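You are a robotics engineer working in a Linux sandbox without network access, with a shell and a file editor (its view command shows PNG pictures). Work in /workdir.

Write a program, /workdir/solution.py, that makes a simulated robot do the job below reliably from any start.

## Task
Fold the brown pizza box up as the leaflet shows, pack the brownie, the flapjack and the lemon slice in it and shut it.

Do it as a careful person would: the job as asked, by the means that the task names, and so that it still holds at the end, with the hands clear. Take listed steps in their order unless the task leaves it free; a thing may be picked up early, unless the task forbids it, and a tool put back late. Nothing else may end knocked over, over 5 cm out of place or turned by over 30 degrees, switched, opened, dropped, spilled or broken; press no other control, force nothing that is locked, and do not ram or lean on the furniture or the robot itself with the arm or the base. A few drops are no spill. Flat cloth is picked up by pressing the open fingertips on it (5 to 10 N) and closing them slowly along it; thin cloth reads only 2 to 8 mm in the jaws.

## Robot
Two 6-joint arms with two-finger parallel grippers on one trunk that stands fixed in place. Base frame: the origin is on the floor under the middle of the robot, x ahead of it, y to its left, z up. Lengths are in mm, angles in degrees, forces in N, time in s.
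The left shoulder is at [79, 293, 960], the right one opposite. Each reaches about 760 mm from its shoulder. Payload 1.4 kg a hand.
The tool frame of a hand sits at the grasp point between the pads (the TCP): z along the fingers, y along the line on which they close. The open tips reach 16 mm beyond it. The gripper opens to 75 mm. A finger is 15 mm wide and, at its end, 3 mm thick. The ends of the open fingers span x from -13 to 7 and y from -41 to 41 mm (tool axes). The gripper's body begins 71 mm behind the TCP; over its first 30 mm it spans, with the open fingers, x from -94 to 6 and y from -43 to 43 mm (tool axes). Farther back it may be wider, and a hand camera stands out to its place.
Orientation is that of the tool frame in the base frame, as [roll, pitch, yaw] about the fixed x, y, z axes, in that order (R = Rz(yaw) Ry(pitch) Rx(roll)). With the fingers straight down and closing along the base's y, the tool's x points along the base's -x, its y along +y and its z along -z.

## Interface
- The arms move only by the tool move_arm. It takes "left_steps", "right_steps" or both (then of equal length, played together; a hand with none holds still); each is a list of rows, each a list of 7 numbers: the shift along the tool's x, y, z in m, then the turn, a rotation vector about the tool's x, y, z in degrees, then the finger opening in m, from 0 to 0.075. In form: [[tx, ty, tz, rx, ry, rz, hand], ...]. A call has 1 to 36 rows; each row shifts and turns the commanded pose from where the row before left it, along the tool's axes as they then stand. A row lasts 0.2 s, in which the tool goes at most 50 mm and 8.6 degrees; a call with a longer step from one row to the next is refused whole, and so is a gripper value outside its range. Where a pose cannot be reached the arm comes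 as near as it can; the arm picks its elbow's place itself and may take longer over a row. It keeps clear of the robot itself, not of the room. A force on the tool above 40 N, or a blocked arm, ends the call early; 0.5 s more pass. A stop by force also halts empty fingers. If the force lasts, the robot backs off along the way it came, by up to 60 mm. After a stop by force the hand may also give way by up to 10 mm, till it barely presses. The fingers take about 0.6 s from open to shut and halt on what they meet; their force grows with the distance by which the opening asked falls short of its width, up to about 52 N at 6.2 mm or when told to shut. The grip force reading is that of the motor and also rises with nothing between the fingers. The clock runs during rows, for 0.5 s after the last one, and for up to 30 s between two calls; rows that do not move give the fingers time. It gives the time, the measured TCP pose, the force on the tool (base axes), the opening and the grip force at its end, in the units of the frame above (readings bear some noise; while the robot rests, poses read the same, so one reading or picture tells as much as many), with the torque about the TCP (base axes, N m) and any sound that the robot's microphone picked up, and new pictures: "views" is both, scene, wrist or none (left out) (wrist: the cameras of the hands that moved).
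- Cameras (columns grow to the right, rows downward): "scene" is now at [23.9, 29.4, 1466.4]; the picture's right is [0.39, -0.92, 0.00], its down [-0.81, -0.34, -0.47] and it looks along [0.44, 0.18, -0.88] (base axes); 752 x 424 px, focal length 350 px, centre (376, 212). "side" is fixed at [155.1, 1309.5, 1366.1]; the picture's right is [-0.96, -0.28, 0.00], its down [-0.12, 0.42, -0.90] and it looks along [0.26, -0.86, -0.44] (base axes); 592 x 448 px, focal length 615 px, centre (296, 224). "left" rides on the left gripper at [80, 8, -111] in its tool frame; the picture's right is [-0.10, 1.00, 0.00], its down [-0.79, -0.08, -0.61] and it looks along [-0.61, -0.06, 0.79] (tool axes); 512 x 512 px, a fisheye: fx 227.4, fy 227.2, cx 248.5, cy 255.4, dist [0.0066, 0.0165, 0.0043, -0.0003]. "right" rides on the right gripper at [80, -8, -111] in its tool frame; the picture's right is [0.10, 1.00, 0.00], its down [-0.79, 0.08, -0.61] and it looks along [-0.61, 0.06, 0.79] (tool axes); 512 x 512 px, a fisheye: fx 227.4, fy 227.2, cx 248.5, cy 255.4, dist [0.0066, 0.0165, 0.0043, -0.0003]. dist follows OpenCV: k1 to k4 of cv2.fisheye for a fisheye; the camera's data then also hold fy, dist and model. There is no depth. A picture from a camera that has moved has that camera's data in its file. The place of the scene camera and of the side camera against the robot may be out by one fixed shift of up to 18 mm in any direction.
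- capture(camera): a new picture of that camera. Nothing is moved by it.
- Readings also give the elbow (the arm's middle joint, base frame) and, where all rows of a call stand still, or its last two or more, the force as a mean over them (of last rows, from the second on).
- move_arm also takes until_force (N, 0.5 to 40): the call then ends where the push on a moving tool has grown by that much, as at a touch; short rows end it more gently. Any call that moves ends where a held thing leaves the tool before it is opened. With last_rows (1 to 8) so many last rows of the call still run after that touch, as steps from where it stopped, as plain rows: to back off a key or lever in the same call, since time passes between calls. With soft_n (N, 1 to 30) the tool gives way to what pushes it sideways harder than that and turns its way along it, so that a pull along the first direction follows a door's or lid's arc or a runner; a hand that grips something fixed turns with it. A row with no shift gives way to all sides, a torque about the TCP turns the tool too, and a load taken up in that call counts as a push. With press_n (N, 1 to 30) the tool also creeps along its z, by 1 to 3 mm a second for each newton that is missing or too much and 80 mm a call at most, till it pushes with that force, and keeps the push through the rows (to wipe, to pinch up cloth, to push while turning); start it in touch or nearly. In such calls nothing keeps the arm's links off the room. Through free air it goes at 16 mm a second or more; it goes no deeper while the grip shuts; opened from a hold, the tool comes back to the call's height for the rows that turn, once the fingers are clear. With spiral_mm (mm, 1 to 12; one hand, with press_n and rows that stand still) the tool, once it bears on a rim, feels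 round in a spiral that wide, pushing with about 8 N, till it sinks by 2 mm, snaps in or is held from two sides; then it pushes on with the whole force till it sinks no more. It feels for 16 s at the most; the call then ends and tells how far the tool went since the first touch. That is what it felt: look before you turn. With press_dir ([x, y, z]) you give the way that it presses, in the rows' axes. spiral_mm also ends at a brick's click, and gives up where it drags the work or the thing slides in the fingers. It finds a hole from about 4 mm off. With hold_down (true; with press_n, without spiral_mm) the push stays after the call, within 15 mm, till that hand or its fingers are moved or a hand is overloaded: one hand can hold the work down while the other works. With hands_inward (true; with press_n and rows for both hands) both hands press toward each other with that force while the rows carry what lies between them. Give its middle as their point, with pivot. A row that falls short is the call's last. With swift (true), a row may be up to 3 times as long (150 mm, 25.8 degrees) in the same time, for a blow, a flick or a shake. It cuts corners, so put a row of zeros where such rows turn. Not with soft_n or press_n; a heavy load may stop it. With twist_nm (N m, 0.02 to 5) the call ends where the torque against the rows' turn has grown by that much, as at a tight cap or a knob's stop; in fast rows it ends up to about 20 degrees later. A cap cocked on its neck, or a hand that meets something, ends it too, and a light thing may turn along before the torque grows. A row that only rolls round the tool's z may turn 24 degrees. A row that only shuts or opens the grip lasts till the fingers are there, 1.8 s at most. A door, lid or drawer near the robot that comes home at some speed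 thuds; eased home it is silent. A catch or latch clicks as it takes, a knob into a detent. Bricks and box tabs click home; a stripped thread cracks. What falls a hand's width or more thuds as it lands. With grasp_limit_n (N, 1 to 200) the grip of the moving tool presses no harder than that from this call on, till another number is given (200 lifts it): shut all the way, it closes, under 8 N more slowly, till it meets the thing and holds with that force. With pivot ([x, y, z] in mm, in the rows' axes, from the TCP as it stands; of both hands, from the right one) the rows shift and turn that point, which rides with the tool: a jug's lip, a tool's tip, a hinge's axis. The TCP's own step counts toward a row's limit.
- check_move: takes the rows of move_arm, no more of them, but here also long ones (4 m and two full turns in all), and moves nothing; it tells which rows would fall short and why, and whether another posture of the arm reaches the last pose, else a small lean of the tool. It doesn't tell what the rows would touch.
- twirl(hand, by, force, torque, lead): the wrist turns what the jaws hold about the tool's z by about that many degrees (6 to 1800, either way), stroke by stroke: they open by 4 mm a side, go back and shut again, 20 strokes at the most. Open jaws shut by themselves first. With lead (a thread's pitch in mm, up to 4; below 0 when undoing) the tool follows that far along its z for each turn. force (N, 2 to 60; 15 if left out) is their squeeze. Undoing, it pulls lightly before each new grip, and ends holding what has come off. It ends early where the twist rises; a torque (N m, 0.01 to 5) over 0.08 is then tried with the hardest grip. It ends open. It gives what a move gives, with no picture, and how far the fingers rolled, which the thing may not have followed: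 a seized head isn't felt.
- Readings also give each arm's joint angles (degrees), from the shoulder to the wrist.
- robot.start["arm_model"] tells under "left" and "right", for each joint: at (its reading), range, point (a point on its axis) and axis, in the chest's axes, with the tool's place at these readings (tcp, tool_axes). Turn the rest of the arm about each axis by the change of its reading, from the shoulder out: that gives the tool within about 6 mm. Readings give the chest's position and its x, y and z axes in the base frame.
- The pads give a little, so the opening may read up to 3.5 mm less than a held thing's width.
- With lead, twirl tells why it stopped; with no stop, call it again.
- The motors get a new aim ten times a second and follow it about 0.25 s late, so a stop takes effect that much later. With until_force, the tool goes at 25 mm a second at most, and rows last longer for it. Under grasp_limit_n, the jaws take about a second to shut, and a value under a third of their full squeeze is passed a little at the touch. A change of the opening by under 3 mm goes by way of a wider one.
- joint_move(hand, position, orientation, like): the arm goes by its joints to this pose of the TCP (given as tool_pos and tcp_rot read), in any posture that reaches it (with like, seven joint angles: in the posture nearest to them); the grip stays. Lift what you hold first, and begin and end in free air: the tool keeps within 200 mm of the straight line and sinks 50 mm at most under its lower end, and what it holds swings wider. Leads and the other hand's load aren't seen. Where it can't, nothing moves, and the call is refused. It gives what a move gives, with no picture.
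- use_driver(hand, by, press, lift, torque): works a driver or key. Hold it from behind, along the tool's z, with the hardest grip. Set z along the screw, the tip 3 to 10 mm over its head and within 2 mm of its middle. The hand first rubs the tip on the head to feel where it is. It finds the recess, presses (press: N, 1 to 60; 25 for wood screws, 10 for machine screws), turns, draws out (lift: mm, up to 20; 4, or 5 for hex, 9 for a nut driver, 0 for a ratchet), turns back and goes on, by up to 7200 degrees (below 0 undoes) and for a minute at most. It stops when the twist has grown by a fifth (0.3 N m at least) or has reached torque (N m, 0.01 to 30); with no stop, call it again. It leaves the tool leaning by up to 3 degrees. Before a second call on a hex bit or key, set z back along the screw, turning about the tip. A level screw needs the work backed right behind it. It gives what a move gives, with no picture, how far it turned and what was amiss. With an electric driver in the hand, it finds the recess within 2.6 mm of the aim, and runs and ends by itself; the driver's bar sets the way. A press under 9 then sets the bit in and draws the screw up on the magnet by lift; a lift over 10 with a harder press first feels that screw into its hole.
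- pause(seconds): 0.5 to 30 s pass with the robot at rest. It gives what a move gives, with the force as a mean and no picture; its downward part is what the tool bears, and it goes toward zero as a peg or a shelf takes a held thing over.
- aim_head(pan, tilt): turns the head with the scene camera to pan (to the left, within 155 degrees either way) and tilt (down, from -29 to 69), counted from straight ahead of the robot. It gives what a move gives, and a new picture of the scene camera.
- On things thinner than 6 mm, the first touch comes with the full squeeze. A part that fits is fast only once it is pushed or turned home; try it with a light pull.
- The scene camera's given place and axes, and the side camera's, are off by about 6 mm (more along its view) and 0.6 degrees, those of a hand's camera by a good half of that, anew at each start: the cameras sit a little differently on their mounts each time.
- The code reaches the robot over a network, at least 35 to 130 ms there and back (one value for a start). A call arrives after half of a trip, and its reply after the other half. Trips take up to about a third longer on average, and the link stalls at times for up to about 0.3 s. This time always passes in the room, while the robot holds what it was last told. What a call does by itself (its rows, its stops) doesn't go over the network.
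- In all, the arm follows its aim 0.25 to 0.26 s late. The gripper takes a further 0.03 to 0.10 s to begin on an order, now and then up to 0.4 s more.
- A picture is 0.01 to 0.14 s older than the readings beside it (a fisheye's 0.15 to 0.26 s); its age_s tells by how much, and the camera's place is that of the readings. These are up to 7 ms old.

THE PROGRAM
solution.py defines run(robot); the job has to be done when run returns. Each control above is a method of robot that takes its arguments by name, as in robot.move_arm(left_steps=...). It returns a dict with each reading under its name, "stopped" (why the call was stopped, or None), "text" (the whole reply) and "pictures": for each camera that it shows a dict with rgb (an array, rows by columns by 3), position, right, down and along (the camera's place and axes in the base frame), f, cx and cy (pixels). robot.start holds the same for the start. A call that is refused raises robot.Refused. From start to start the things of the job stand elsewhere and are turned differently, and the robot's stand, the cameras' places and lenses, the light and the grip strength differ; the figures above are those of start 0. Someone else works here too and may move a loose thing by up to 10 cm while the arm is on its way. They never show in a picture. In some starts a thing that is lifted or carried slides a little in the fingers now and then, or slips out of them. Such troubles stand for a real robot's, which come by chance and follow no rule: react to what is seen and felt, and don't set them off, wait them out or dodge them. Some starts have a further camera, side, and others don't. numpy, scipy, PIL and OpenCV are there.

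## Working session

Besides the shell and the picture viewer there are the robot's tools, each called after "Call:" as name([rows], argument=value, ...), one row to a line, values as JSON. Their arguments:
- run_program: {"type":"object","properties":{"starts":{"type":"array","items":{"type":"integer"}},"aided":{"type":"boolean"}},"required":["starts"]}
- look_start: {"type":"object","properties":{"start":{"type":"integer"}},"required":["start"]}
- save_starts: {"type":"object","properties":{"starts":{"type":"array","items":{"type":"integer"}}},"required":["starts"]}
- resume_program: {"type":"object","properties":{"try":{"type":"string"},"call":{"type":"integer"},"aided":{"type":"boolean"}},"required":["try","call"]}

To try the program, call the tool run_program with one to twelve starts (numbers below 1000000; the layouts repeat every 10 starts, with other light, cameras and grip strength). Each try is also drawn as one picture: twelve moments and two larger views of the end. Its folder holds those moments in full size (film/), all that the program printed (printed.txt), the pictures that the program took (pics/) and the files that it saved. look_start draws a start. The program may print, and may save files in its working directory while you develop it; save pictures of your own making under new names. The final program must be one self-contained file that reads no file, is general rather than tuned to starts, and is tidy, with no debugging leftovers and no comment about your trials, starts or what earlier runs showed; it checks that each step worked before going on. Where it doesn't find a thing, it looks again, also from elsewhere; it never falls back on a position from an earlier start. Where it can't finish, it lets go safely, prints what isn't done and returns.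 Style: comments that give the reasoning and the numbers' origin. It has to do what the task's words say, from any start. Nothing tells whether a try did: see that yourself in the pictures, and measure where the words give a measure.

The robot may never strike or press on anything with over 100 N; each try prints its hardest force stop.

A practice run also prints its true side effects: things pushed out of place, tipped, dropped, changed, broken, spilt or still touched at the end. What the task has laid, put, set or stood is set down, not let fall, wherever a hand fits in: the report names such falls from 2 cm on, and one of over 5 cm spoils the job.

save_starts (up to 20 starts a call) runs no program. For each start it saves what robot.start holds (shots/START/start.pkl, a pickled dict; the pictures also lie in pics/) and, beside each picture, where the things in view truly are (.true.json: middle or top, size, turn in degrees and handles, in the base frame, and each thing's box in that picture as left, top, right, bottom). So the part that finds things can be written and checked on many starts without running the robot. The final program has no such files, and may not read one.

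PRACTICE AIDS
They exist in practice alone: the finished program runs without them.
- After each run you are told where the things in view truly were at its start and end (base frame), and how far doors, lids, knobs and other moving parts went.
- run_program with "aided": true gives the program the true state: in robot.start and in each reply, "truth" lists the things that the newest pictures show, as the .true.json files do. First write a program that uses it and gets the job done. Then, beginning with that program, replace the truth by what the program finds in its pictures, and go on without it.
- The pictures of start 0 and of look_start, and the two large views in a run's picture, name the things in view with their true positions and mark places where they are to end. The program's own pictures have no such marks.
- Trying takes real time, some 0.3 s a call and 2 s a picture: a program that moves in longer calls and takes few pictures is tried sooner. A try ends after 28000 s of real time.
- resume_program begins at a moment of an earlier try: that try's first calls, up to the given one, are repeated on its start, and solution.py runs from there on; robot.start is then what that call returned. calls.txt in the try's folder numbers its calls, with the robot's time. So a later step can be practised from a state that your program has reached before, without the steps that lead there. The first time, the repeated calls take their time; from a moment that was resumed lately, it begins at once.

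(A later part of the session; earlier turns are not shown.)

Call:
run_program(starts=[80,91,82,83,84,75,76,77,78,89,90,86], aided=true)

```text
start 80: the program ran to its end; ended at 1134 s after 536 calls; force stops 0; side effects: lemon slice was dropped, not set down; lemon slice was let fall 6 cm into its place; picture: runs/081_start80/film.png
truly, at the start (base frame, mm): brown pizza box middle [458.0, 228.0, 741.0], turned -4.0 degrees; brownie middle [405.0, -169.0, 750.0], turned -7.0 degrees; brown pizza box inside top [458.0, 230.0, 743.0], turned -4.0 degrees; flapjack middle [408.0, -67.0, 750.0], turned -80.0 degrees; lemon slice middle [685.0, -143.0, 750.0], turned 64.0 degrees; brown pizza box left side middle [340.0, 236.0, 741.0], turned to 0.0 degrees (shut 90.0, open 0.0); brown pizza box left front ear middle [332.0, 114.0, 741.0], turned to -0.0 degrees (shut 90.0, open 0.0); brown pizza box front wall middle [450.0, 105.0, 741.0], turned to -0.0 degrees (shut 90.0, open 0.0); brown pizza box left back ear middle [349.0, 358.0, 741.0], turned to 0.0 degrees (shut 90.0, open 0.0); brown pizza box wall top middle [448.0, 75.0, 741.0], turned to -0.0 degrees (shut 90.0, open 0.0); brown pizza box inner wall middle [446.0, 46.0, 741.0], turned to -0.0 degrees (shut 90.0, open 0.0); brown pizza box back wall middle [466.0, 351.0, 741.0], turned to -0.0 degrees (shut 90.0, open 0.0); brown pizza box right side middle [576.0, 220.0, 741.0], turned to 0.0 degrees (shut 90.0, open 0.0); brown pizza box right front ear middle [567.0, 98.0, 741.0], turned to -0.0 degrees (shut 90.0, open 0.0); brown pizza box left lid wing middle [367.0, 480.0, 741.0], turned to 0.0 degrees (shut 90.0, open 0.0); brown pizza box right back ear middle [584.0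, 342.0, 741.0], turned to 0.0 degrees (shut 90.0, open 0.0)
truly, at the end (base frame, mm): brown pizza box middle [418.0, 82.0, 741.0], turned 7.0 degrees; brownie middle [411.0, 140.0, 753.0], turned 4.0 degrees; brown pizza box inside top [418.0, 83.0, 743.0], turned 7.0 degrees; flapjack middle [414.0, 98.0, 753.0], turned -178.0 degrees; lemon slice middle [413.0, 43.0, 753.0], turned 8.0 degrees; brown pizza box left back ear middle [345.0, 167.0, 768.0], turned to 89.6 degrees (shut 90.0, open 0.0); brown pizza box back wall middle [406.0, 178.0, 768.0], turned to 89.8 degrees (shut 90.0, open 0.0); brown pizza box right back ear middle [469.0, 182.0, 768.0], turned to 89.6 degrees (shut 90.0, open 0.0); brown pizza box lid middle [418.0, 87.0, 791.0], turned to 92.3 degrees (shut 90.0, open 0.0); brown pizza box left lid wing middle [331.0, 73.0, 770.0], turned to 89.2 degrees (shut 90.0, open 0.0); brown pizza box left side middle [327.0, 70.0, 768.0], turned to 89.5 degrees (shut 90.0, open 0.0); brown pizza box right lid wing middle [505.0, 95.0, 770.0], turned to 89.2 degrees (shut 90.0, open 0.0); brown pizza box right side middle [509.0, 93.0, 768.0], turned to 89.5 degrees (shut 90.0, open 0.0); brown pizza box wall top middle [430.0, -11.0, 795.0], turned to 80.3 degrees (shut 90.0, open 0.0); brown pizza box left front ear middle [368.0, -19.0, 768.0], turned to 89.6 degrees (shut 90.0, open 0.0); brown pizza box lid flap middle [429.0, -4.0, 766.0], turned to 87.9 degrees (shut 90.0, open 0.0)
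truly, parts that move: brown pizza box left side turns from 90 (shut) to 0 (open) degrees: 0 at the start, 0 to 145.1 on the way, 89.5 at the end; brown pizza box left front ear turns from 90 (shut) to 0 (open) degrees: -0 at the start, -24.5 to 144.1 on the way, 89.6 at the end; brown pizza box front wall turns from 90 (shut) to 0 (open) degrees: -0 at the start, -0.1 to 90.6 on the way, 89.6 at the end; brown pizza box left back ear turns from 90 (shut) to 0 (open) degrees: 0 at the start, -24.4 to 150 on the way, 89.6 at the end; brown pizza box wall top turns from 90 (shut) to 0 (open) degrees: -0 at the start, -0.2 to 98 on the way, 80.3 at the end; brown pizza box inner wall turns from 90 (shut) to 0 (open) degrees: -0 at the start, -0 to 110.5 on the way, 98.8 at the end; brown pizza box back wall turns from 90 (shut) to 0 (open) degrees: -0 at the start, -1.3 to 90.5 on the way, 89.8 at the end; brown pizza box right side turns from 90 (shut) to 0 (open) degrees: 0 at the start, 0 to 143.2 on the way, 89.5 at the end
packing the brownie: a move was cut short: stopped in row 8 (right hand): the held thing left the tool; the commanded pose is now the measured one
packing the lemon slice: INDUCED drop (3, (-22, -60), 0)
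The box is folded, packed and shut.

start 91: the program ran to its end; ended at 1087 s after 503 calls; force stops 0; side effects: lemon slice was dropped, not set down; lemon slice was let fall 7 cm into its place; picture: runs/081_start91/film.png
truly, at the start (base frame, mm): brown pizza box middle [496.0, 136.0, 741.0], turned 2.0 degrees; brownie middle [418.0, -224.0, 750.0], turned 92.0 degrees; brown pizza box inside top [496.0, 137.0, 743.0], turned 2.0 degrees; flapjack middle [545.0, -190.0, 750.0], turned 36.0 degrees; lemon slice middle [711.0, -198.0, 750.0], turned 18.0 degrees; brown pizza box left side middle [378.0, 132.0, 741.0], turned to 0.0 degrees (shut 90.0, open 0.0); brown pizza box left front ear middle [381.0, 10.0, 741.0], turned to -0.0 degrees (shut 90.0, open 0.0); brown pizza box left back ear middle [374.0, 255.0, 741.0], turned to 0.0 degrees (shut 90.0, open 0.0); brown pizza box front wall middle [499.0, 13.0, 741.0], turned to -0.0 degrees (shut 90.0, open 0.0); brown pizza box back wall middle [492.0, 259.0, 741.0], turned to -0.0 degrees (shut 90.0, open 0.0); brown pizza box wall top middle [500.0, -17.0, 741.0], turned to -0.0 degrees (shut 90.0, open 0.0); brown pizza box inner wall middle [501.0, -47.0, 741.0], turned to -0.0 degrees (shut 90.0, open 0.0); brown pizza box left lid wing middle [381.0, 377.0, 741.0], turned to 0.0 degrees (shut 90.0, open 0.0); brown pizza box right side middle [614.0, 139.0, 741.0], turned to 0.0 degrees (shut 90.0, open 0.0); brown pizza box lid middle [489.0, 377.0, 741.0], turned to 0.0 degrees (shut 90.0, open 0.0); brown pizza box right front ear middle [617.0, 17.0, 741.0], turned to -0.0 degrees (shut 90.0, open 0.0)
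truly, at the end (base frame, mm): brown pizza box middle [444.0, 88.0, 741.0], turned 6.0 degrees; brownie middle [415.0, 150.0, 753.0], turned 16.0 degrees; brown pizza box inside top [443.0, 90.0, 743.0], turned 6.0 degrees; flapjack middle [436.0, 107.0, 753.0], turned 8.0 degrees; lemon slice middle [430.0, 53.0, 753.0], turned 6.0 degrees; brown pizza box left back ear middle [372.0, 175.0, 768.0], turned to 89.8 degrees (shut 90.0, open 0.0); brown pizza box back wall middle [434.0, 185.0, 768.0], turned to 88.7 degrees (shut 90.0, open 0.0); brown pizza box lid middle [443.0, 95.0, 791.0], turned to 93.4 degrees (shut 90.0, open 0.0); brown pizza box right back ear middle [496.0, 188.0, 768.0], turned to 89.5 degrees (shut 90.0, open 0.0); brown pizza box left lid wing middle [356.0, 83.0, 770.0], turned to 89.4 degrees (shut 90.0, open 0.0); brown pizza box left side middle [352.0, 79.0, 768.0], turned to 89.6 degrees (shut 90.0, open 0.0); brown pizza box right lid wing middle [530.0, 101.0, 770.0], turned to 89.3 degrees (shut 90.0, open 0.0); brown pizza box right side middle [535.0, 98.0, 768.0], turned to 89.5 degrees (shut 90.0, open 0.0); brown pizza box wall top middle [453.0, -5.0, 795.0], turned to 81.0 degrees (shut 90.0, open 0.0); brown pizza box left front ear middle [391.0, -11.0, 768.0], turned to 89.6 degrees (shut 90.0, open 0.0); brown pizza box lid flap middle [452.0, 3.0, 766.0], turned to 86.6 degrees (shut 90.0, open 0.0)
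truly, parts that move: brown pizza box left side turns from 90 (shut) to 0 (open) degrees: 0 at the start, 0 to 142.3 on the way, 89.6 at the end; brown pizza box left front ear turns from 90 (shut) to 0 (open) degrees: -0 at the start, -16.8 to 141.7 on the way, 89.6 at the end; brown pizza box left back ear turns from 90 (shut) to 0 (open) degrees: 0 at the start, -16.7 to 156.9 on the way, 89.8 at the end; brown pizza box front wall turns from 90 (shut) to 0 (open) degrees: -0 at the start, -0 to 90.8 on the way, 89.5 at the end; brown pizza box back wall turns from 90 (shut) to 0 (open) degrees: -0 at the start, -0.9 to 90.5 on the way, 88.7 at the end; brown pizza box wall top turns from 90 (shut) to 0 (open) degrees: -0 at the start, -0.3 to 97.2 on the way, 81 at the end; brown pizza box inner wall turns from 90 (shut) to 0 (open) degrees: -0 at the start, -0 to 105.4 on the way, 98.1 at the end; brown pizza box left lid wing turns from 90 (shut) to 0 (open) degrees: 0 at the start, -0.5 to 150.9 on the way, 89.4 at the end
packing the flapjack: a move was cut short: stopped in row 8 (right hand): the held thing left the tool; the commanded pose is now the measured one
packing the lemon slice: INDUCED drop (3, (-5, -45), 8)
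The box is folded, packed and shut.

start 82: the program ran to its end; ended at 1078 s after 499 calls; force stops 0; side effects: none; picture: runs/081_start82/film.png
truly, at the start (base frame, mm): brown pizza box middle [497.0, 46.0, 741.0], turned 17.0 degrees; brownie middle [374.0, -317.0, 750.0], turned 42.0 degrees; brown pizza box inside top [497.0, 48.0, 743.0], turned 17.0 degrees; flapjack middle [518.0, -269.0, 750.0], turned 28.0 degrees; lemon slice middle [666.0, -298.0, 750.0], turned 90.0 degrees; brown pizza box left back ear middle [349.0, 129.0, 741.0], turned to 0.0 degrees (shut 90.0, open 0.0); brown pizza box left side middle [384.0, 12.0, 741.0], turned to 0.0 degrees (shut 90.0, open 0.0); brown pizza box left front ear middle [420.0, -105.0, 741.0], turned to -0.0 degrees (shut 90.0, open 0.0); brown pizza box left lid wing middle [324.0, 249.0, 741.0], turned to 0.0 degrees (shut 90.0, open 0.0); brown pizza box back wall middle [462.0, 164.0, 741.0], turned to -0.0 degrees (shut 90.0, open 0.0); brown pizza box lid middle [428.0, 277.0, 741.0], turned to 0.0 degrees (shut 90.0, open 0.0); brown pizza box inner wall middle [550.0, -129.0, 741.0], turned to -0.0 degrees (shut 90.0, open 0.0); brown pizza box wall top middle [541.0, -101.0, 741.0], turned to -0.0 degrees (shut 90.0, open 0.0); brown pizza box front wall middle [533.0, -72.0, 741.0], turned to -0.0 degrees (shut 90.0, open 0.0); brown pizza box right back ear middle [575.0, 197.0, 741.0], turned to 0.0 degrees (shut 90.0, open 0.0); brown pizza box right side middle [611.0, 80.0, 741.0], turned to 0.0 degrees (shut 90.0, open 0.0)
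truly, at the end (base frame, mm): brown pizza box middle [429.0, 81.0, 741.0], turned 6.0 degrees; brownie middle [422.0, 102.0, 753.0], turned 4.0 degrees; brown pizza box inside top [429.0, 83.0, 743.0], turned 6.0 degrees; flapjack middle [417.0, 142.0, 753.0], turned 4.0 degrees; lemon slice middle [420.0, 42.0, 753.0], turned 7.0 degrees; brown pizza box left back ear middle [357.0, 166.0, 768.0], turned to 91.6 degrees (shut 90.0, open 0.0); brown pizza box back wall middle [418.0, 177.0, 768.0], turned to 89.3 degrees (shut 90.0, open 0.0); brown pizza box right back ear middle [481.0, 181.0, 768.0], turned to 89.6 degrees (shut 90.0, open 0.0); brown pizza box lid middle [428.0, 86.0, 791.0], turned to 92.8 degrees (shut 90.0, open 0.0); brown pizza box left lid wing middle [342.0, 74.0, 770.0], turned to 89.6 degrees (shut 90.0, open 0.0); brown pizza box left side middle [338.0, 71.0, 768.0], turned to 89.6 degrees (shut 90.0, open 0.0); brown pizza box right lid wing middle [515.0, 93.0, 770.0], turned to 89.3 degrees (shut 90.0, open 0.0); brown pizza box right side middle [520.0, 91.0, 768.0], turned to 89.5 degrees (shut 90.0, open 0.0); brown pizza box wall top middle [440.0, -12.0, 795.0], turned to 78.8 degrees (shut 90.0, open 0.0); brown pizza box left front ear middle [378.0, -19.0, 768.0], turned to 89.6 degrees (shut 90.0, open 0.0); brown pizza box lid flap middle [439.0, -4.0, 766.0], turned to 87.4 degrees (shut 90.0, open 0.0)
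truly, parts that move: brown pizza box left back ear turns from 90 (shut) to 0 (open) degrees: 0 at the start, -23.9 to 159.4 on the way, 91.6 at the end; brown pizza box left side turns from 90 (shut) to 0 (open) degrees: 0 at the start, 0 to 144.9 on the way, 89.6 at the end; brown pizza box left front ear turns from 90 (shut) to 0 (open) degrees: -0 at the start, -23.9 to 148.4 on the way, 89.6 at the end; brown pizza box left lid wing turns from 90 (shut) to 0 (open) degrees: 0 at the start, -0.5 to 151.7 on the way, 89.6 at the end; brown pizza box back wall turns from 90 (shut) to 0 (open) degrees: -0 at the start, -2.6 to 90.5 on the way, 89.3 at the end; brown pizza box lid turns from 90 (shut) to 0 (open) degrees: 0 at the start, -1.3 to 92.8 on the way, 92.8 at the end; brown pizza box inner wall turns from 90 (shut) to 0 (open) degrees: -0 at the start, -0 to 110 on the way, 100.2 at the end; brown pizza box wall top turns from 90 (shut) to 0 (open) degrees: -0 at the start, -0.3 to 97.4 on the way, 78.8 at the end
packing the brownie: INDUCED drop (2, (-30, -62), -12)
The box is folded, packed and shut.

start 83: the program ran to its end; ended at 1135 s after 516 calls; force stops 0; side effects: none; picture: runs/081_start83/film.png
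truly, at the start (base frame, mm): brown pizza box middle [457.0, 71.0, 741.0], turned 22.0 degrees; brownie middle [300.0, -272.0, 750.0], turned 165.0 degrees; brown pizza box inside top [456.0, 73.0, 743.0], turned 22.0 degrees; flapjack middle [467.0, -188.0, 750.0], turned -166.0 degrees; lemon slice middle [460.0, -303.0, 750.0], turned -168.0 degrees; brown pizza box left front ear middle [394.0, -87.0, 741.0], turned to -0.0 degrees (shut 90.0, open 0.0); brown pizza box left back ear middle [301.0, 140.0, 741.0], turned to 0.0 degrees (shut 90.0, open 0.0); brown pizza box left side middle [348.0, 26.0, 741.0], turned to 0.0 degrees (shut 90.0, open 0.0); brown pizza box left lid wing middle [264.0, 257.0, 741.0], turned to 0.0 degrees (shut 90.0, open 0.0); brown pizza box back wall middle [410.0, 185.0, 741.0], turned to -0.0 degrees (shut 90.0, open 0.0); brown pizza box inner wall middle [526.0, -98.0, 741.0], turned to -0.0 degrees (shut 90.0, open 0.0); brown pizza box wall top middle [515.0, -70.0, 741.0], turned to -0.0 degrees (shut 90.0, open 0.0); brown pizza box front wall middle [504.0, -43.0, 741.0], turned to -0.0 degrees (shut 90.0, open 0.0); brown pizza box lid middle [365.0, 294.0, 741.0], turned to 0.0 degrees (shut 90.0, open 0.0); brown pizza box right back ear middle [520.0, 230.0, 741.0], turned to 0.0 degrees (shut 90.0, open 0.0); brown pizza box right side middle [566.0, 116.0, 741.0], turned to 0.0 degrees (shut 90.0, open 0.0)
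truly, at the end (base frame, mm): brown pizza box middle [432.0, 79.0, 741.0], turned 4.0 degrees; brownie middle [415.0, 38.0, 753.0], turned -176.0 degrees; brown pizza box inside top [432.0, 81.0, 743.0], turned 4.0 degrees; flapjack middle [417.0, 140.0, 753.0], turned -179.0 degrees; lemon slice middle [417.0, 97.0, 753.0], turned -178.0 degrees; brown pizza box left back ear middle [364.0, 166.0, 768.0], turned to 92.5 degrees (shut 90.0, open 0.0); brown pizza box back wall middle [426.0, 176.0, 768.0], turned to 89.4 degrees (shut 90.0, open 0.0); brown pizza box right back ear middle [488.0, 176.0, 768.0], turned to 89.6 degrees (shut 90.0, open 0.0); brown pizza box lid middle [432.0, 84.0, 791.0], turned to 92.7 degrees (shut 90.0, open 0.0); brown pizza box left lid wing middle [345.0, 76.0, 770.0], turned to 89.5 degrees (shut 90.0, open 0.0); brown pizza box left side middle [341.0, 73.0, 768.0], turned to 89.6 degrees (shut 90.0, open 0.0); brown pizza box right lid wing middle [519.0, 88.0, 770.0], turned to 90.0 degrees (shut 90.0, open 0.0); brown pizza box right side middle [524.0, 85.0, 768.0], turned to 89.5 degrees (shut 90.0, open 0.0); brown pizza box wall top middle [438.0, -14.0, 795.0], turned to 81.5 degrees (shut 90.0, open 0.0); brown pizza box left front ear middle [376.0, -19.0, 768.0], turned to 89.6 degrees (shut 90.0, open 0.0); brown pizza box lid flap middle [438.0, -7.0, 766.0], turned to 87.4 degrees (shut 90.0, open 0.0)
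truly, parts that move: brown pizza box left front ear turns from 90 (shut) to 0 (open) degrees: -0 at the start, -15.7 to 155.3 on the way, 89.6 at the end; brown pizza box left back ear turns from 90 (shut) to 0 (open) degrees: 0 at the start, -15.6 to 160.6 on the way, 92.5 at the end; brown pizza box left side turns from 90 (shut) to 0 (open) degrees: 0 at the start, 0 to 142 on the way, 89.6 at the end; brown pizza box left lid wing turns from 90 (shut) to 0 (open) degrees: 0 at the start, -0.5 to 151.2 on the way, 89.5 at the end; brown pizza box back wall turns from 90 (shut) to 0 (open) degrees: -0 at the start, -0.8 to 90.5 on the way, 89.4 at the end; brown pizza box inner wall turns from 90 (shut) to 0 (open) degrees: -0 at the start, -0 to 107.7 on the way, 97.7 at the end; brown pizza box wall top turns from 90 (shut) to 0 (open) degrees: -0 at the start, -0.3 to 97.5 on the way, 81.5 at the end; brown pizza box front wall turns from 90 (shut) to 0 (open) degrees: -0 at the start, -0.9 to 90.8 on the way, 89.5 at the end
locking the front wall: INDUCED 120.0
The box is folded, packed and shut.

start 84: the program ran to its end; ended at 1094 s after 500 calls; force stops 0; side effects: none; picture: runs/081_start84/film.png
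truly, at the start (base frame, mm): brown pizza box middle [389.0, 133.0, 741.0], turned -11.0 degrees; brownie middle [327.0, -165.0, 750.0], turned 137.0 degrees; brown pizza box inside top [389.0, 135.0, 743.0], turned -11.0 degrees; flapjack middle [475.0, -177.0, 750.0], turned 128.0 degrees; lemon slice middle [594.0, -144.0, 750.0], turned 126.0 degrees; brown pizza box left side middle [273.0, 156.0, 741.0], turned to 0.0 degrees (shut 90.0, open 0.0); brown pizza box back wall middle [412.0, 254.0, 741.0], turned to -0.0 degrees (shut 90.0, open 0.0); brown pizza box inner wall middle [353.0, -46.0, 741.0], turned to -0.0 degrees (shut 90.0, open 0.0); brown pizza box left back ear middle [296.0, 276.0, 741.0], turned to 0.0 degrees (shut 90.0, open 0.0); brown pizza box wall top middle [359.0, -17.0, 741.0], turned to -0.0 degrees (shut 90.0, open 0.0); brown pizza box right side middle [505.0, 110.0, 741.0], turned to 0.0 degrees (shut 90.0, open 0.0); brown pizza box front wall middle [365.0, 12.0, 741.0], turned to -0.0 degrees (shut 90.0, open 0.0); brown pizza box left front ear middle [249.0, 35.0, 741.0], turned to -0.0 degrees (shut 90.0, open 0.0); brown pizza box right back ear middle [528.0, 230.0, 741.0], turned to 0.0 degrees (shut 90.0, open 0.0); brown pizza box right front ear middle [481.0, -10.0, 741.0], turned to -0.0 degrees (shut 90.0, open 0.0); brown pizza box lid middle [435.0, 370.0, 741.0], turned to 0.0 degrees (shut 90.0, open 0.0)
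truly, at the end (base frame, mm): brown pizza box middle [426.0, 79.0, 741.0], turned 6.0 degrees; brownie middle [420.0, 98.0, 753.0], turned -179.0 degrees; brown pizza box inside top [426.0, 81.0, 743.0], turned 6.0 degrees; flapjack middle [414.0, 142.0, 753.0], turned -177.0 degrees; lemon slice middle [419.0, 40.0, 753.0], turned -175.0 degrees; brown pizza box left back ear middle [355.0, 166.0, 768.0], turned to 89.6 degrees (shut 90.0, open 0.0); brown pizza box back wall middle [417.0, 176.0, 768.0], turned to 89.7 degrees (shut 90.0, open 0.0); brown pizza box right back ear middle [479.0, 178.0, 768.0], turned to 89.6 degrees (shut 90.0, open 0.0); brown pizza box lid middle [426.0, 84.0, 791.0], turned to 92.4 degrees (shut 90.0, open 0.0); brown pizza box left lid wing middle [339.0, 73.0, 770.0], turned to 89.3 degrees (shut 90.0, open 0.0); brown pizza box left side middle [335.0, 70.0, 768.0], turned to 89.5 degrees (shut 90.0, open 0.0); brown pizza box right lid wing middle [513.0, 90.0, 770.0], turned to 89.8 degrees (shut 90.0, open 0.0); brown pizza box right side middle [518.0, 88.0, 768.0], turned to 89.5 degrees (shut 90.0, open 0.0); brown pizza box wall top middle [435.0, -14.0, 795.0], turned to 81.9 degrees (shut 90.0, open 0.0); brown pizza box left front ear middle [373.0, -20.0, 768.0], turned to 89.6 degrees (shut 90.0, open 0.0); brown pizza box lid flap middle [434.0, -6.0, 766.0], turned to 87.8 degrees (shut 90.0, open 0.0)
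truly, parts that move: brown pizza box left side turns from 90 (shut) to 0 (open) degrees: 0 at the start, 0 to 145.5 on the way, 89.5 at the end; brown pizza box back wall turns from 90 (shut) to 0 (open) degrees: -0 at the start, -3.7 to 90.5 on the way, 89.7 at the end; brown pizza box inner wall turns from 90 (shut) to 0 (open) degrees: -0 at the start, -0 to 109.2 on the way, 97.2 at the end; brown pizza box left back ear turns from 90 (shut) to 0 (open) degrees: 0 at the start, -25.6 to 154.4 on the way, 89.6 at the end; brown pizza box wall top turns from 90 (shut) to 0 (open) degrees: -0 at the start, -0.1 to 98 on the way, 81.9 at the end; brown pizza box right side turns from 90 (shut) to 0 (open) degrees: 0 at the start, 0 to 142.8 on the way, 89.5 at the end; brown pizza box front wall turns from 90 (shut) to 0 (open) degrees: -0 at the start, -0 to 90.5 on the way, 89.5 at the end; brown pizza box left front ear turns from 90 (shut) to 0 (open) degrees: -0 at the start, -25.6 to 148.2 on the way, 89.6 at the end
packing the flapjack: INDUCED drop (1, (15, -55), -20)
The box is folded, packed and shut.

start 75: the program ran to its end; ended at 1351 s after 626 calls; force stops 0; side effects: none; picture: runs/081_start75/film.png
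truly, at the start (base frame, mm): brown pizza box middle [479.0, 292.0, 741.0], turned 21.0 degrees; brownie middle [408.0, -150.0, 750.0], turned -4.0 degrees; brown pizza box inside top [479.0, 294.0, 743.0], turned 21.0 degrees; flapjack middle [396.0, -24.0, 750.0], turned -55.0 degrees; lemon slice middle [528.0, -44.0, 750.0], turned 160.0 degrees; brown pizza box left side middle [369.0, 250.0, 741.0], turned to 0.0 degrees (shut 90.0, open 0.0); brown pizza box left front ear middle [413.0, 136.0, 741.0], turned to -0.0 degrees (shut 90.0, open 0.0); brown pizza box left back ear middle [325.0, 365.0, 741.0], turned to 0.0 degrees (shut 90.0, open 0.0); brown pizza box front wall middle [523.0, 177.0, 741.0], turned to -0.0 degrees (shut 90.0, open 0.0); brown pizza box wall top middle [534.0, 149.0, 741.0], turned to -0.0 degrees (shut 90.0, open 0.0); brown pizza box inner wall middle [544.0, 122.0, 741.0], turned to -0.0 degrees (shut 90.0, open 0.0); brown pizza box back wall middle [435.0, 407.0, 741.0], turned to -0.0 degrees (shut 90.0, open 0.0); brown pizza box left lid wing middle [291.0, 482.0, 741.0], turned to 0.0 degrees (shut 90.0, open 0.0); brown pizza box right side middle [590.0, 334.0, 741.0], turned to 0.0 degrees (shut 90.0, open 0.0); brown pizza box right front ear middle [633.0, 220.0, 741.0], turned to -0.0 degrees (shut 90.0, open 0.0); brown pizza box lid middle [393.0, 518.0, 741.0], turned to 0.0 degrees (shut 90.0, open 0.0)
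truly, at the end (base frame, mm): brown pizza box middle [425.0, 83.0, 741.0], turned 5.0 degrees; brownie middle [402.0, 101.0, 753.0], turned 7.0 degrees; brown pizza box inside top [425.0, 84.0, 743.0], turned 5.0 degrees; flapjack middle [422.0, 45.0, 753.0], turned -176.0 degrees; lemon slice middle [406.0, 144.0, 753.0], turned -176.0 degrees; brown pizza box left back ear middle [356.0, 171.0, 768.0], turned to 89.6 degrees (shut 90.0, open 0.0); brown pizza box back wall middle [418.0, 179.0, 768.0], turned to 89.7 degrees (shut 90.0, open 0.0); brown pizza box right back ear middle [480.0, 181.0, 768.0], turned to 89.6 degrees (shut 90.0, open 0.0); brown pizza box lid middle [425.0, 88.0, 791.0], turned to 92.4 degrees (shut 90.0, open 0.0); brown pizza box left lid wing middle [338.0, 78.0, 770.0], turned to 89.6 degrees (shut 90.0, open 0.0); brown pizza box left side middle [334.0, 75.0, 768.0], turned to 89.5 degrees (shut 90.0, open 0.0); brown pizza box right lid wing middle [512.0, 92.0, 770.0], turned to 89.3 degrees (shut 90.0, open 0.0); brown pizza box right side middle [517.0, 90.0, 768.0], turned to 89.5 degrees (shut 90.0, open 0.0); brown pizza box wall top middle [433.0, -10.0, 795.0], turned to 79.9 degrees (shut 90.0, open 0.0); brown pizza box left front ear middle [371.0, -15.0, 768.0], turned to 89.6 degrees (shut 90.0, open 0.0); brown pizza box lid flap middle [432.0, -3.0, 766.0], turned to 87.8 degrees (shut 90.0, open 0.0)
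truly, parts that move: brown pizza box left side turns from 90 (shut) to 0 (open) degrees: 0 at the start, 0 to 142.6 on the way, 89.5 at the end; brown pizza box left front ear turns from 90 (shut) to 0 (open) degrees: -0 at the start, -17.9 to 143 on the way, 89.6 at the end; brown pizza box left back ear turns from 90 (shut) to 0 (open) degrees: 0 at the start, -17.8 to 152.7 on the way, 89.6 at the end; brown pizza box front wall turns from 90 (shut) to 0 (open) degrees: -0 at the start, -0.1 to 90.6 on the way, 89.6 at the end; brown pizza box wall top turns from 90 (shut) to 0 (open) degrees: -0 at the start, -0.2 to 98.5 on the way, 79.9 at the end; brown pizza box inner wall turns from 90 (shut) to 0 (open) degrees: -0 at the start, -0 to 107.7 on the way, 99.2 at the end; brown pizza box back wall turns from 90 (shut) to 0 (open) degrees: -0 at the start, -1.2 to 90.5 on the way, 89.7 at the end; brown pizza box left lid wing turns from 90 (shut) to 0 (open) degrees: 0 at the start, -0.8 to 152 on the way, 89.6 at the end
find the box: the hand cameras do not find the flat box
packing the brownie: INDUCED drop (2, (-50, -135), -30)
The box is folded, packed and shut.

start 76: the program ran to its end; ended at 1099 s after 501 calls; force stops 0; side effects: none; picture: runs/081_start76/film.png
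truly, at the start (base frame, mm): brown pizza box middle [492.0, 44.0, 741.0], turned 18.0 degrees; brownie middle [371.0, -211.0, 750.0], turned 83.0 degrees; brown pizza box inside top [492.0, 46.0, 743.0], turned 18.0 degrees; flapjack middle [484.0, -273.0, 750.0], turned -77.0 degrees; lemon slice middle [611.0, -240.0, 750.0], turned 16.0 degrees; brown pizza box left back ear middle [342.0, 124.0, 741.0], turned to 0.0 degrees (shut 90.0, open 0.0); brown pizza box left side middle [380.0, 7.0, 741.0], turned to 0.0 degrees (shut 90.0, open 0.0); brown pizza box back wall middle [454.0, 161.0, 741.0], turned to -0.0 degrees (shut 90.0, open 0.0); brown pizza box left front ear middle [418.0, -109.0, 741.0], turned to -0.0 degrees (shut 90.0, open 0.0); brown pizza box left lid wing middle [314.0, 243.0, 741.0], turned to 0.0 degrees (shut 90.0, open 0.0); brown pizza box lid middle [417.0, 273.0, 741.0], turned to 0.0 degrees (shut 90.0, open 0.0); brown pizza box inner wall middle [549.0, -130.0, 741.0], turned to -0.0 degrees (shut 90.0, open 0.0); brown pizza box wall top middle [540.0, -102.0, 741.0], turned to -0.0 degrees (shut 90.0, open 0.0); brown pizza box front wall middle [531.0, -73.0, 741.0], turned to -0.0 degrees (shut 90.0, open 0.0); brown pizza box right back ear middle [567.0, 197.0, 741.0], turned to 0.0 degrees (shut 90.0, open 0.0); brown pizza box right side middle [605.0, 81.0, 741.0], turned to 0.0 degrees (shut 90.0, open 0.0)
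truly, at the end (base frame, mm): brown pizza box middle [434.0, 20.0, 741.0], turned 23.0 degrees; brownie middle [479.0, -177.0, 750.0], turned 49.0 degrees; brown pizza box inside top [434.0, 21.0, 743.0], turned 23.0 degrees; flapjack middle [485.0, -275.0, 750.0], turned -76.0 degrees; lemon slice middle [611.0, -240.0, 750.0], turned 16.0 degrees; brown pizza box lid flap middle [323.0, 281.0, 899.0], turned to 68.2 degrees (shut 90.0, open 0.0); brown pizza box lid middle [349.0, 218.0, 824.0], turned to 4.5 degrees (shut 90.0, open 0.0); brown pizza box right lid wing middle [433.0, 244.0, 843.0], turned to 89.4 degrees (shut 90.0, open 0.0); brown pizza box left lid wing middle [273.0, 175.0, 843.0], turned to 89.4 degrees (shut 90.0, open 0.0); brown pizza box back wall middle [387.0, 129.0, 756.0], turned to 31.7 degrees (shut 90.0, open 0.0); brown pizza box right back ear middle [455.0, 131.0, 769.0], turned to 87.9 degrees (shut 90.0, open 0.0); brown pizza box left back ear middle [340.0, 81.0, 769.0], turned to 90.4 degrees (shut 90.0, open 0.0); brown pizza box left front ear middle [414.0, -91.0, 769.0], turned to 89.6 degrees (shut 90.0, open 0.0); brown pizza box wall top middle [471.0, -66.0, 795.0], turned to 79.6 degrees (shut 90.0, open 0.0)
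truly, parts that move: brown pizza box left back ear turns from 90 (shut) to 0 (open) degrees: 0 at the start, -18.2 to 154.3 on the way, 90.4 at the end; brown pizza box left side turns from 90 (shut) to 0 (open) degrees: 0 at the start, 0 to 142.8 on the way, 88.7 at the end; brown pizza box back wall turns from 90 (shut) to 0 (open) degrees: -0 at the start, -1.2 to 33.6 on the way, 31.7 at the end; brown pizza box left front ear turns from 90 (shut) to 0 (open) degrees: -0 at the start, -18.2 to 153.4 on the way, 89.6 at the end; brown pizza box left lid wing turns from 90 (shut) to 0 (open) degrees: 0 at the start, -0.4 to 152.2 on the way, 89.4 at the end; brown pizza box lid turns from 90 (shut) to 0 (open) degrees: 0 at the start, -1.3 to 17.9 on the way, 4.5 at the end; brown pizza box inner wall turns from 90 (shut) to 0 (open) degrees: -0 at the start, -1.6 to 109.5 on the way, 99.5 at the end; brown pizza box wall top turns from 90 (shut) to 0 (open) degrees: -0 at the start, -0.3 to 96.1 on the way, 79.6 at the end
packing the brownie: INDUCED drop (1, (-22, -93), 0)
packing the brownie: the brownie is not where it was
packing the brownie: the brownie is not where it was
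checking on packing the brownie: the brownie is nowhere to be seen
packing the brownie: the brownie has slid in the fingers
checking on packing the brownie: the brownie is nowhere to be seen
packing the brownie: the brownie is not where it was
checking on packing the brownie: the brownie is nowhere to be seen
packing the brownie: the brownie is not where it was
checking on packing the brownie: the brownie is nowhere to be seen
packing the brownie: the brownie is not where it was
packing the brownie: the brownie is not where it was
packing the brownie: the brownie is not where it was
pack the cakes: packing the brownie did not work
Not done: pack the cakes; shut the lid

start 77: the program ran to its end; ended at 1202 s after 544 calls; force stops 0; side effects: flapjack was dropped, not set down; flapjack was let fall 6 cm into its place; picture: runs/081_start77/film.png
truly, at the start (base frame, mm): brown pizza box middle [444.0, 280.0, 741.0], turned 12.0 degrees; brownie middle [331.0, -145.0, 750.0], turned -84.0 degrees; brown pizza box inside top [444.0, 282.0, 743.0], turned 12.0 degrees; flapjack middle [580.0, -145.0, 750.0], turned -82.0 degrees; lemon slice middle [432.0, -47.0, 750.0], turned 159.0 degrees; brown pizza box left side middle [329.0, 255.0, 741.0], turned to 0.0 degrees (shut 90.0, open 0.0); brown pizza box left front ear middle [355.0, 136.0, 741.0], turned to -0.0 degrees (shut 90.0, open 0.0); brown pizza box left back ear middle [303.0, 375.0, 741.0], turned to 0.0 degrees (shut 90.0, open 0.0); brown pizza box front wall middle [470.0, 160.0, 741.0], turned to -0.0 degrees (shut 90.0, open 0.0); brown pizza box wall top middle [476.0, 130.0, 741.0], turned to -0.0 degrees (shut 90.0, open 0.0); brown pizza box back wall middle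 [419.0, 401.0, 741.0], turned to -0.0 degrees (shut 90.0, open 0.0); brown pizza box inner wall middle [483.0, 102.0, 741.0], turned to -0.0 degrees (shut 90.0, open 0.0); brown pizza box right side middle [560.0, 305.0, 741.0], turned to 0.0 degrees (shut 90.0, open 0.0); brown pizza box left lid wing middle [288.0, 497.0, 741.0], turned to 0.0 degrees (shut 90.0, open 0.0); brown pizza box right front ear middle [585.0, 185.0, 741.0], turned to -0.0 degrees (shut 90.0, open 0.0); brown pizza box right back ear middle [534.0, 425.0, 741.0], turned to 0.0 degrees (shut 90.0, open 0.0)
truly, at the end (base frame, mm): brown pizza box middle [418.0, 85.0, 741.0], turned 6.0 degrees; brownie middle [414.0, 104.0, 753.0], turned -179.0 degrees; brown pizza box inside top [418.0, 87.0, 743.0], turned 6.0 degrees; flapjack middle [414.0, 45.0, 753.0], turned -174.0 degrees; lemon slice middle [402.0, 146.0, 753.0], turned -178.0 degrees; brown pizza box left back ear middle [347.0, 172.0, 768.0], turned to 90.0 degrees (shut 90.0, open 0.0); brown pizza box back wall middle [409.0, 182.0, 768.0], turned to 89.2 degrees (shut 90.0, open 0.0); brown pizza box right back ear middle [471.0, 184.0, 768.0], turned to 89.6 degrees (shut 90.0, open 0.0); brown pizza box lid middle [418.0, 91.0, 791.0], turned to 92.8 degrees (shut 90.0, open 0.0); brown pizza box left lid wing middle [331.0, 79.0, 770.0], turned to 89.1 degrees (shut 90.0, open 0.0); brown pizza box left side middle [327.0, 76.0, 768.0], turned to 89.5 degrees (shut 90.0, open 0.0); brown pizza box right lid wing middle [505.0, 97.0, 770.0], turned to 89.6 degrees (shut 90.0, open 0.0); brown pizza box right side middle [510.0, 94.0, 768.0], turned to 89.5 degrees (shut 90.0, open 0.0); brown pizza box wall top middle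 [428.0, -8.0, 795.0], turned to 80.8 degrees (shut 90.0, open 0.0); brown pizza box left front ear middle [366.0, -14.0, 768.0], turned to 89.6 degrees (shut 90.0, open 0.0); brown pizza box lid flap middle [427.0, 0.0, 766.0], turned to 87.2 degrees (shut 90.0, open 0.0)
truly, parts that move: brown pizza box left side turns from 90 (shut) to 0 (open) degrees: 0 at the start, 0 to 145 on the way, 89.5 at the end; brown pizza box left front ear turns from 90 (shut) to 0 (open) degrees: -0 at the start, -24.3 to 154.6 on the way, 89.6 at the end; brown pizza box left back ear turns from 90 (shut) to 0 (open) degrees: 0 at the start, -24.2 to 154.9 on the way, 90 at the end; brown pizza box front wall turns from 90 (shut) to 0 (open) degrees: -0 at the start, -0.1 to 90.6 on the way, 89.5 at the end; brown pizza box wall top turns from 90 (shut) to 0 (open) degrees: -0 at the start, -0.4 to 98 on the way, 80.8 at the end; brown pizza box back wall turns from 90 (shut) to 0 (open) degrees: -0 at the start, -1.3 to 90.5 on the way, 89.2 at the end; brown pizza box inner wall turns from 90 (shut) to 0 (open) degrees: -0 at the start, -0 to 110.3 on the way, 98.3 at the end; brown pizza box right side turns from 90 (shut) to 0 (open) degrees: 0 at the start, 0 to 143.5 on the way, 89.5 at the end
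packing the lemon slice: a move was cut short: stopped in row 8 (right hand): the held thing left the tool; the commanded pose is now the measured one
packing the flapjack: INDUCED drop (3, (-22, -38), 0)
The box is folded, packed and shut.

start 78: the program ran to its end; ended at 1100 s after 515 calls; force stops 0; side effects: none; picture: runs/081_start78/film.png
truly, at the start (base frame, mm): brown pizza box middle [457.0, 251.0, 741.0], turned -16.0 degrees; brownie middle [398.0, -256.0, 750.0], turned -160.0 degrees; brown pizza box inside top [458.0, 253.0, 743.0], turned -16.0 degrees; flapjack middle [479.0, -40.0, 750.0], turned 124.0 degrees; lemon slice middle [634.0, -75.0, 750.0], turned -105.0 degrees; brown pizza box left front ear middle [309.0, 167.0, 741.0], turned to -0.0 degrees (shut 90.0, open 0.0); brown pizza box left side middle [344.0, 285.0, 741.0], turned to 0.0 degrees (shut 90.0, open 0.0); brown pizza box front wall middle [422.0, 133.0, 741.0], turned to -0.0 degrees (shut 90.0, open 0.0); brown pizza box wall top middle [414.0, 104.0, 741.0], turned to -0.0 degrees (shut 90.0, open 0.0); brown pizza box inner wall middle [405.0, 76.0, 741.0], turned to -0.0 degrees (shut 90.0, open 0.0); brown pizza box left back ear middle [379.0, 402.0, 741.0], turned to 0.0 degrees (shut 90.0, open 0.0); brown pizza box back wall middle [492.0, 369.0, 741.0], turned to -0.0 degrees (shut 90.0, open 0.0); brown pizza box right front ear middle [535.0, 100.0, 741.0], turned to -0.0 degrees (shut 90.0, open 0.0); brown pizza box right side middle [570.0, 218.0, 741.0], turned to 0.0 degrees (shut 90.0, open 0.0); brown pizza box right back ear middle [605.0, 335.0, 741.0], turned to 0.0 degrees (shut 90.0, open 0.0); brown pizza box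 left lid wing middle [423.0, 517.0, 741.0], turned to 0.0 degrees (shut 90.0, open 0.0)
truly, at the end (base frame, mm): brown pizza box middle [411.0, 81.0, 741.0], turned 4.0 degrees; brownie middle [396.0, 142.0, 753.0], turned 0.0 degrees; brown pizza box inside top [411.0, 83.0, 743.0], turned 4.0 degrees; flapjack middle [400.0, 100.0, 753.0], turned -179.0 degrees; lemon slice middle [393.0, 41.0, 753.0], turned -178.0 degrees; brown pizza box left back ear middle [343.0, 171.0, 768.0], turned to 89.5 degrees (shut 90.0, open 0.0); brown pizza box back wall middle [405.0, 178.0, 768.0], turned to 88.8 degrees (shut 90.0, open 0.0); brown pizza box right back ear middle [467.0, 178.0, 768.0], turned to 89.5 degrees (shut 90.0, open 0.0); brown pizza box lid middle [411.0, 87.0, 791.0], turned to 93.3 degrees (shut 90.0, open 0.0); brown pizza box left lid wing middle [324.0, 79.0, 770.0], turned to 88.9 degrees (shut 90.0, open 0.0); brown pizza box left side middle [319.0, 75.0, 768.0], turned to 89.5 degrees (shut 90.0, open 0.0); brown pizza box right lid wing middle [498.0, 90.0, 770.0], turned to 89.6 degrees (shut 90.0, open 0.0); brown pizza box right side middle [503.0, 87.0, 768.0], turned to 89.5 degrees (shut 90.0, open 0.0); brown pizza box wall top middle [417.0, -12.0, 795.0], turned to 84.2 degrees (shut 90.0, open 0.0); brown pizza box left front ear middle [355.0, -16.0, 768.0], turned to 89.6 degrees (shut 90.0, open 0.0); brown pizza box lid flap middle [416.0, -4.0, 766.0], turned to 86.7 degrees (shut 90.0, open 0.0)
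truly, parts that move: brown pizza box left front ear turns from 90 (shut) to 0 (open) degrees: -0 at the start, -24.6 to 149.7 on the way, 89.6 at the end; brown pizza box left side turns from 90 (shut) to 0 (open) degrees: 0 at the start, 0 to 145.1 on the way, 89.5 at the end; brown pizza box front wall turns from 90 (shut) to 0 (open) degrees: -0 at the start, -0.1 to 90.6 on the way, 89.5 at the end; brown pizza box wall top turns from 90 (shut) to 0 (open) degrees: -0 at the start, -0.4 to 98.3 on the way, 84.2 at the end; brown pizza box inner wall turns from 90 (shut) to 0 (open) degrees: -0 at the start, -0 to 108.7 on the way, 95 at the end; brown pizza box left back ear turns from 90 (shut) to 0 (open) degrees: 0 at the start, -24.5 to 145.4 on the way, 89.5 at the end; brown pizza box back wall turns from 90 (shut) to 0 (open) degrees: -0 at the start, -1.8 to 90.5 on the way, 88.8 at the end; brown pizza box right front ear turns from 90 (shut) to 0 (open) degrees: -0 at the start, -16.5 to 150.5 on the way, 89.6 at the end
packing the brownie: INDUCED drop (1, (-125, -120), -70)
The box is folded, packed and shut.

start 89: the program ran to its end; ended at 112 s after 66 calls; force stops 0; side effects: none; picture: runs/081_start89/film.png
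truly, at the start (base frame, mm): brown pizza box middle [522.0, 115.0, 741.0], turned 9.0 degrees; brownie middle [409.0, -139.0, 750.0], turned -82.0 degrees; brown pizza box inside top [521.0, 116.0, 743.0], turned 9.0 degrees; flapjack middle [564.0, -153.0, 750.0], turned -129.0 degrees; lemon slice middle [704.0, -135.0, 750.0], turned -87.0 degrees; brown pizza box left side middle [405.0, 96.0, 741.0], turned to 0.0 degrees (shut 90.0, open 0.0); brown pizza box left back ear middle [386.0, 217.0, 741.0], turned to 0.0 degrees (shut 90.0, open 0.0); brown pizza box left front ear middle [425.0, -25.0, 741.0], turned to -0.0 degrees (shut 90.0, open 0.0); brown pizza box left lid wing middle [376.0, 339.0, 741.0], turned to 0.0 degrees (shut 90.0, open 0.0); brown pizza box inner wall middle [551.0, -65.0, 741.0], turned to -0.0 degrees (shut 90.0, open 0.0); brown pizza box back wall middle [502.0, 236.0, 741.0], turned to -0.0 degrees (shut 90.0, open 0.0); brown pizza box wall top middle [546.0, -36.0, 741.0], turned to -0.0 degrees (shut 90.0, open 0.0); brown pizza box front wall middle [542.0, -7.0, 741.0], turned to -0.0 degrees (shut 90.0, open 0.0); brown pizza box lid middle [483.0, 353.0, 741.0], turned to 0.0 degrees (shut 90.0, open 0.0); brown pizza box right side middle [638.0, 134.0, 741.0], turned to 0.0 degrees (shut 90.0, open 0.0); brown pizza box right back ear middle [619.0, 255.0, 741.0], turned to 0.0 degrees (shut 90.0, open 0.0)
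truly, at the end (base frame, mm): brown pizza box middle [522.0, 115.0, 741.0], turned 9.0 degrees; brownie middle [451.0, -158.0, 750.0], turned -89.0 degrees; brown pizza box inside top [521.0, 116.0, 743.0], turned 9.0 degrees; flapjack middle [564.0, -153.0, 750.0], turned -129.0 degrees; lemon slice middle [704.0, -135.0, 750.0], turned -87.0 degrees; brown pizza box left lid wing middle [376.0, 339.0, 741.0], turned to 0.0 degrees (shut 90.0, open 0.0); brown pizza box lid flap middle [465.0, 465.0, 741.0], turned to 0.0 degrees (shut 90.0, open 0.0); brown pizza box lid middle [483.0, 353.0, 741.0], turned to 0.0 degrees (shut 90.0, open 0.0); brown pizza box left back ear middle [386.0, 217.0, 741.0], turned to 0.0 degrees (shut 90.0, open 0.0); brown pizza box back wall middle [502.0, 236.0, 741.0], turned to -0.0 degrees (shut 90.0, open 0.0); brown pizza box right lid wing middle [589.0, 374.0, 741.0], turned to 0.0 degrees (shut 90.0, open 0.0); brown pizza box left side middle [405.0, 96.0, 741.0], turned to 0.0 degrees (shut 90.0, open 0.0); brown pizza box right back ear middle [619.0, 255.0, 741.0], turned to 0.0 degrees (shut 90.0, open 0.0)
truly, parts that move: brown pizza box left side turns from 90 (shut) to 0 (open) degrees: 0 at the start, 0 to 0 on the way, 0 at the end; brown pizza box left back ear turns from 90 (shut) to 0 (open) degrees: 0 at the start, 0 to 0 on the way, 0 at the end; brown pizza box left front ear turns from 90 (shut) to 0 (open) degrees: -0 at the start, -0 to -0 on the way, -0 at the end; brown pizza box left lid wing turns from 90 (shut) to 0 (open) degrees: 0 at the start, 0 to 0 on the way, 0 at the end; brown pizza box inner wall turns from 90 (shut) to 0 (open) degrees: -0 at the start, -0 to -0 on the way, 0 at the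 end; brown pizza box back wall turns from 90 (shut) to 0 (open) degrees: -0 at the start, -0 to -0 on the way, -0 at the end; brown pizza box wall top turns from 90 (shut) to 0 (open) degrees: -0 at the start, -0 to -0 on the way, -0 at the end; brown pizza box front wall turns from 90 (shut) to 0 (open) degrees: -0 at the start, -0 to -0 on the way, -0 at the end
moving the brownie aside: a move was cut short: stopped in row 8 (right hand): the held thing left the tool; the commanded pose is now the measured one
make room for folding: the brownie is nowhere to be seen
make room for folding: the brownie is nowhere to be seen
make room for folding: the brownie is nowhere to be seen
Not done: make room for folding; slide the flat box into reach; fold the sides up; fold the ears in; roll the front wall over the ears; raise the back wall and the lid; fold in the lid's wings and flap; pack the cakes; shut the lid

start 90: the program ran to its end; ended at 1149 s after 547 calls; force stops 1, the hardest at 40 N; side effects: lemon slice was dropped, not set down; lemon slice was let fall 7 cm into its place; picture: runs/081_start90/film.png
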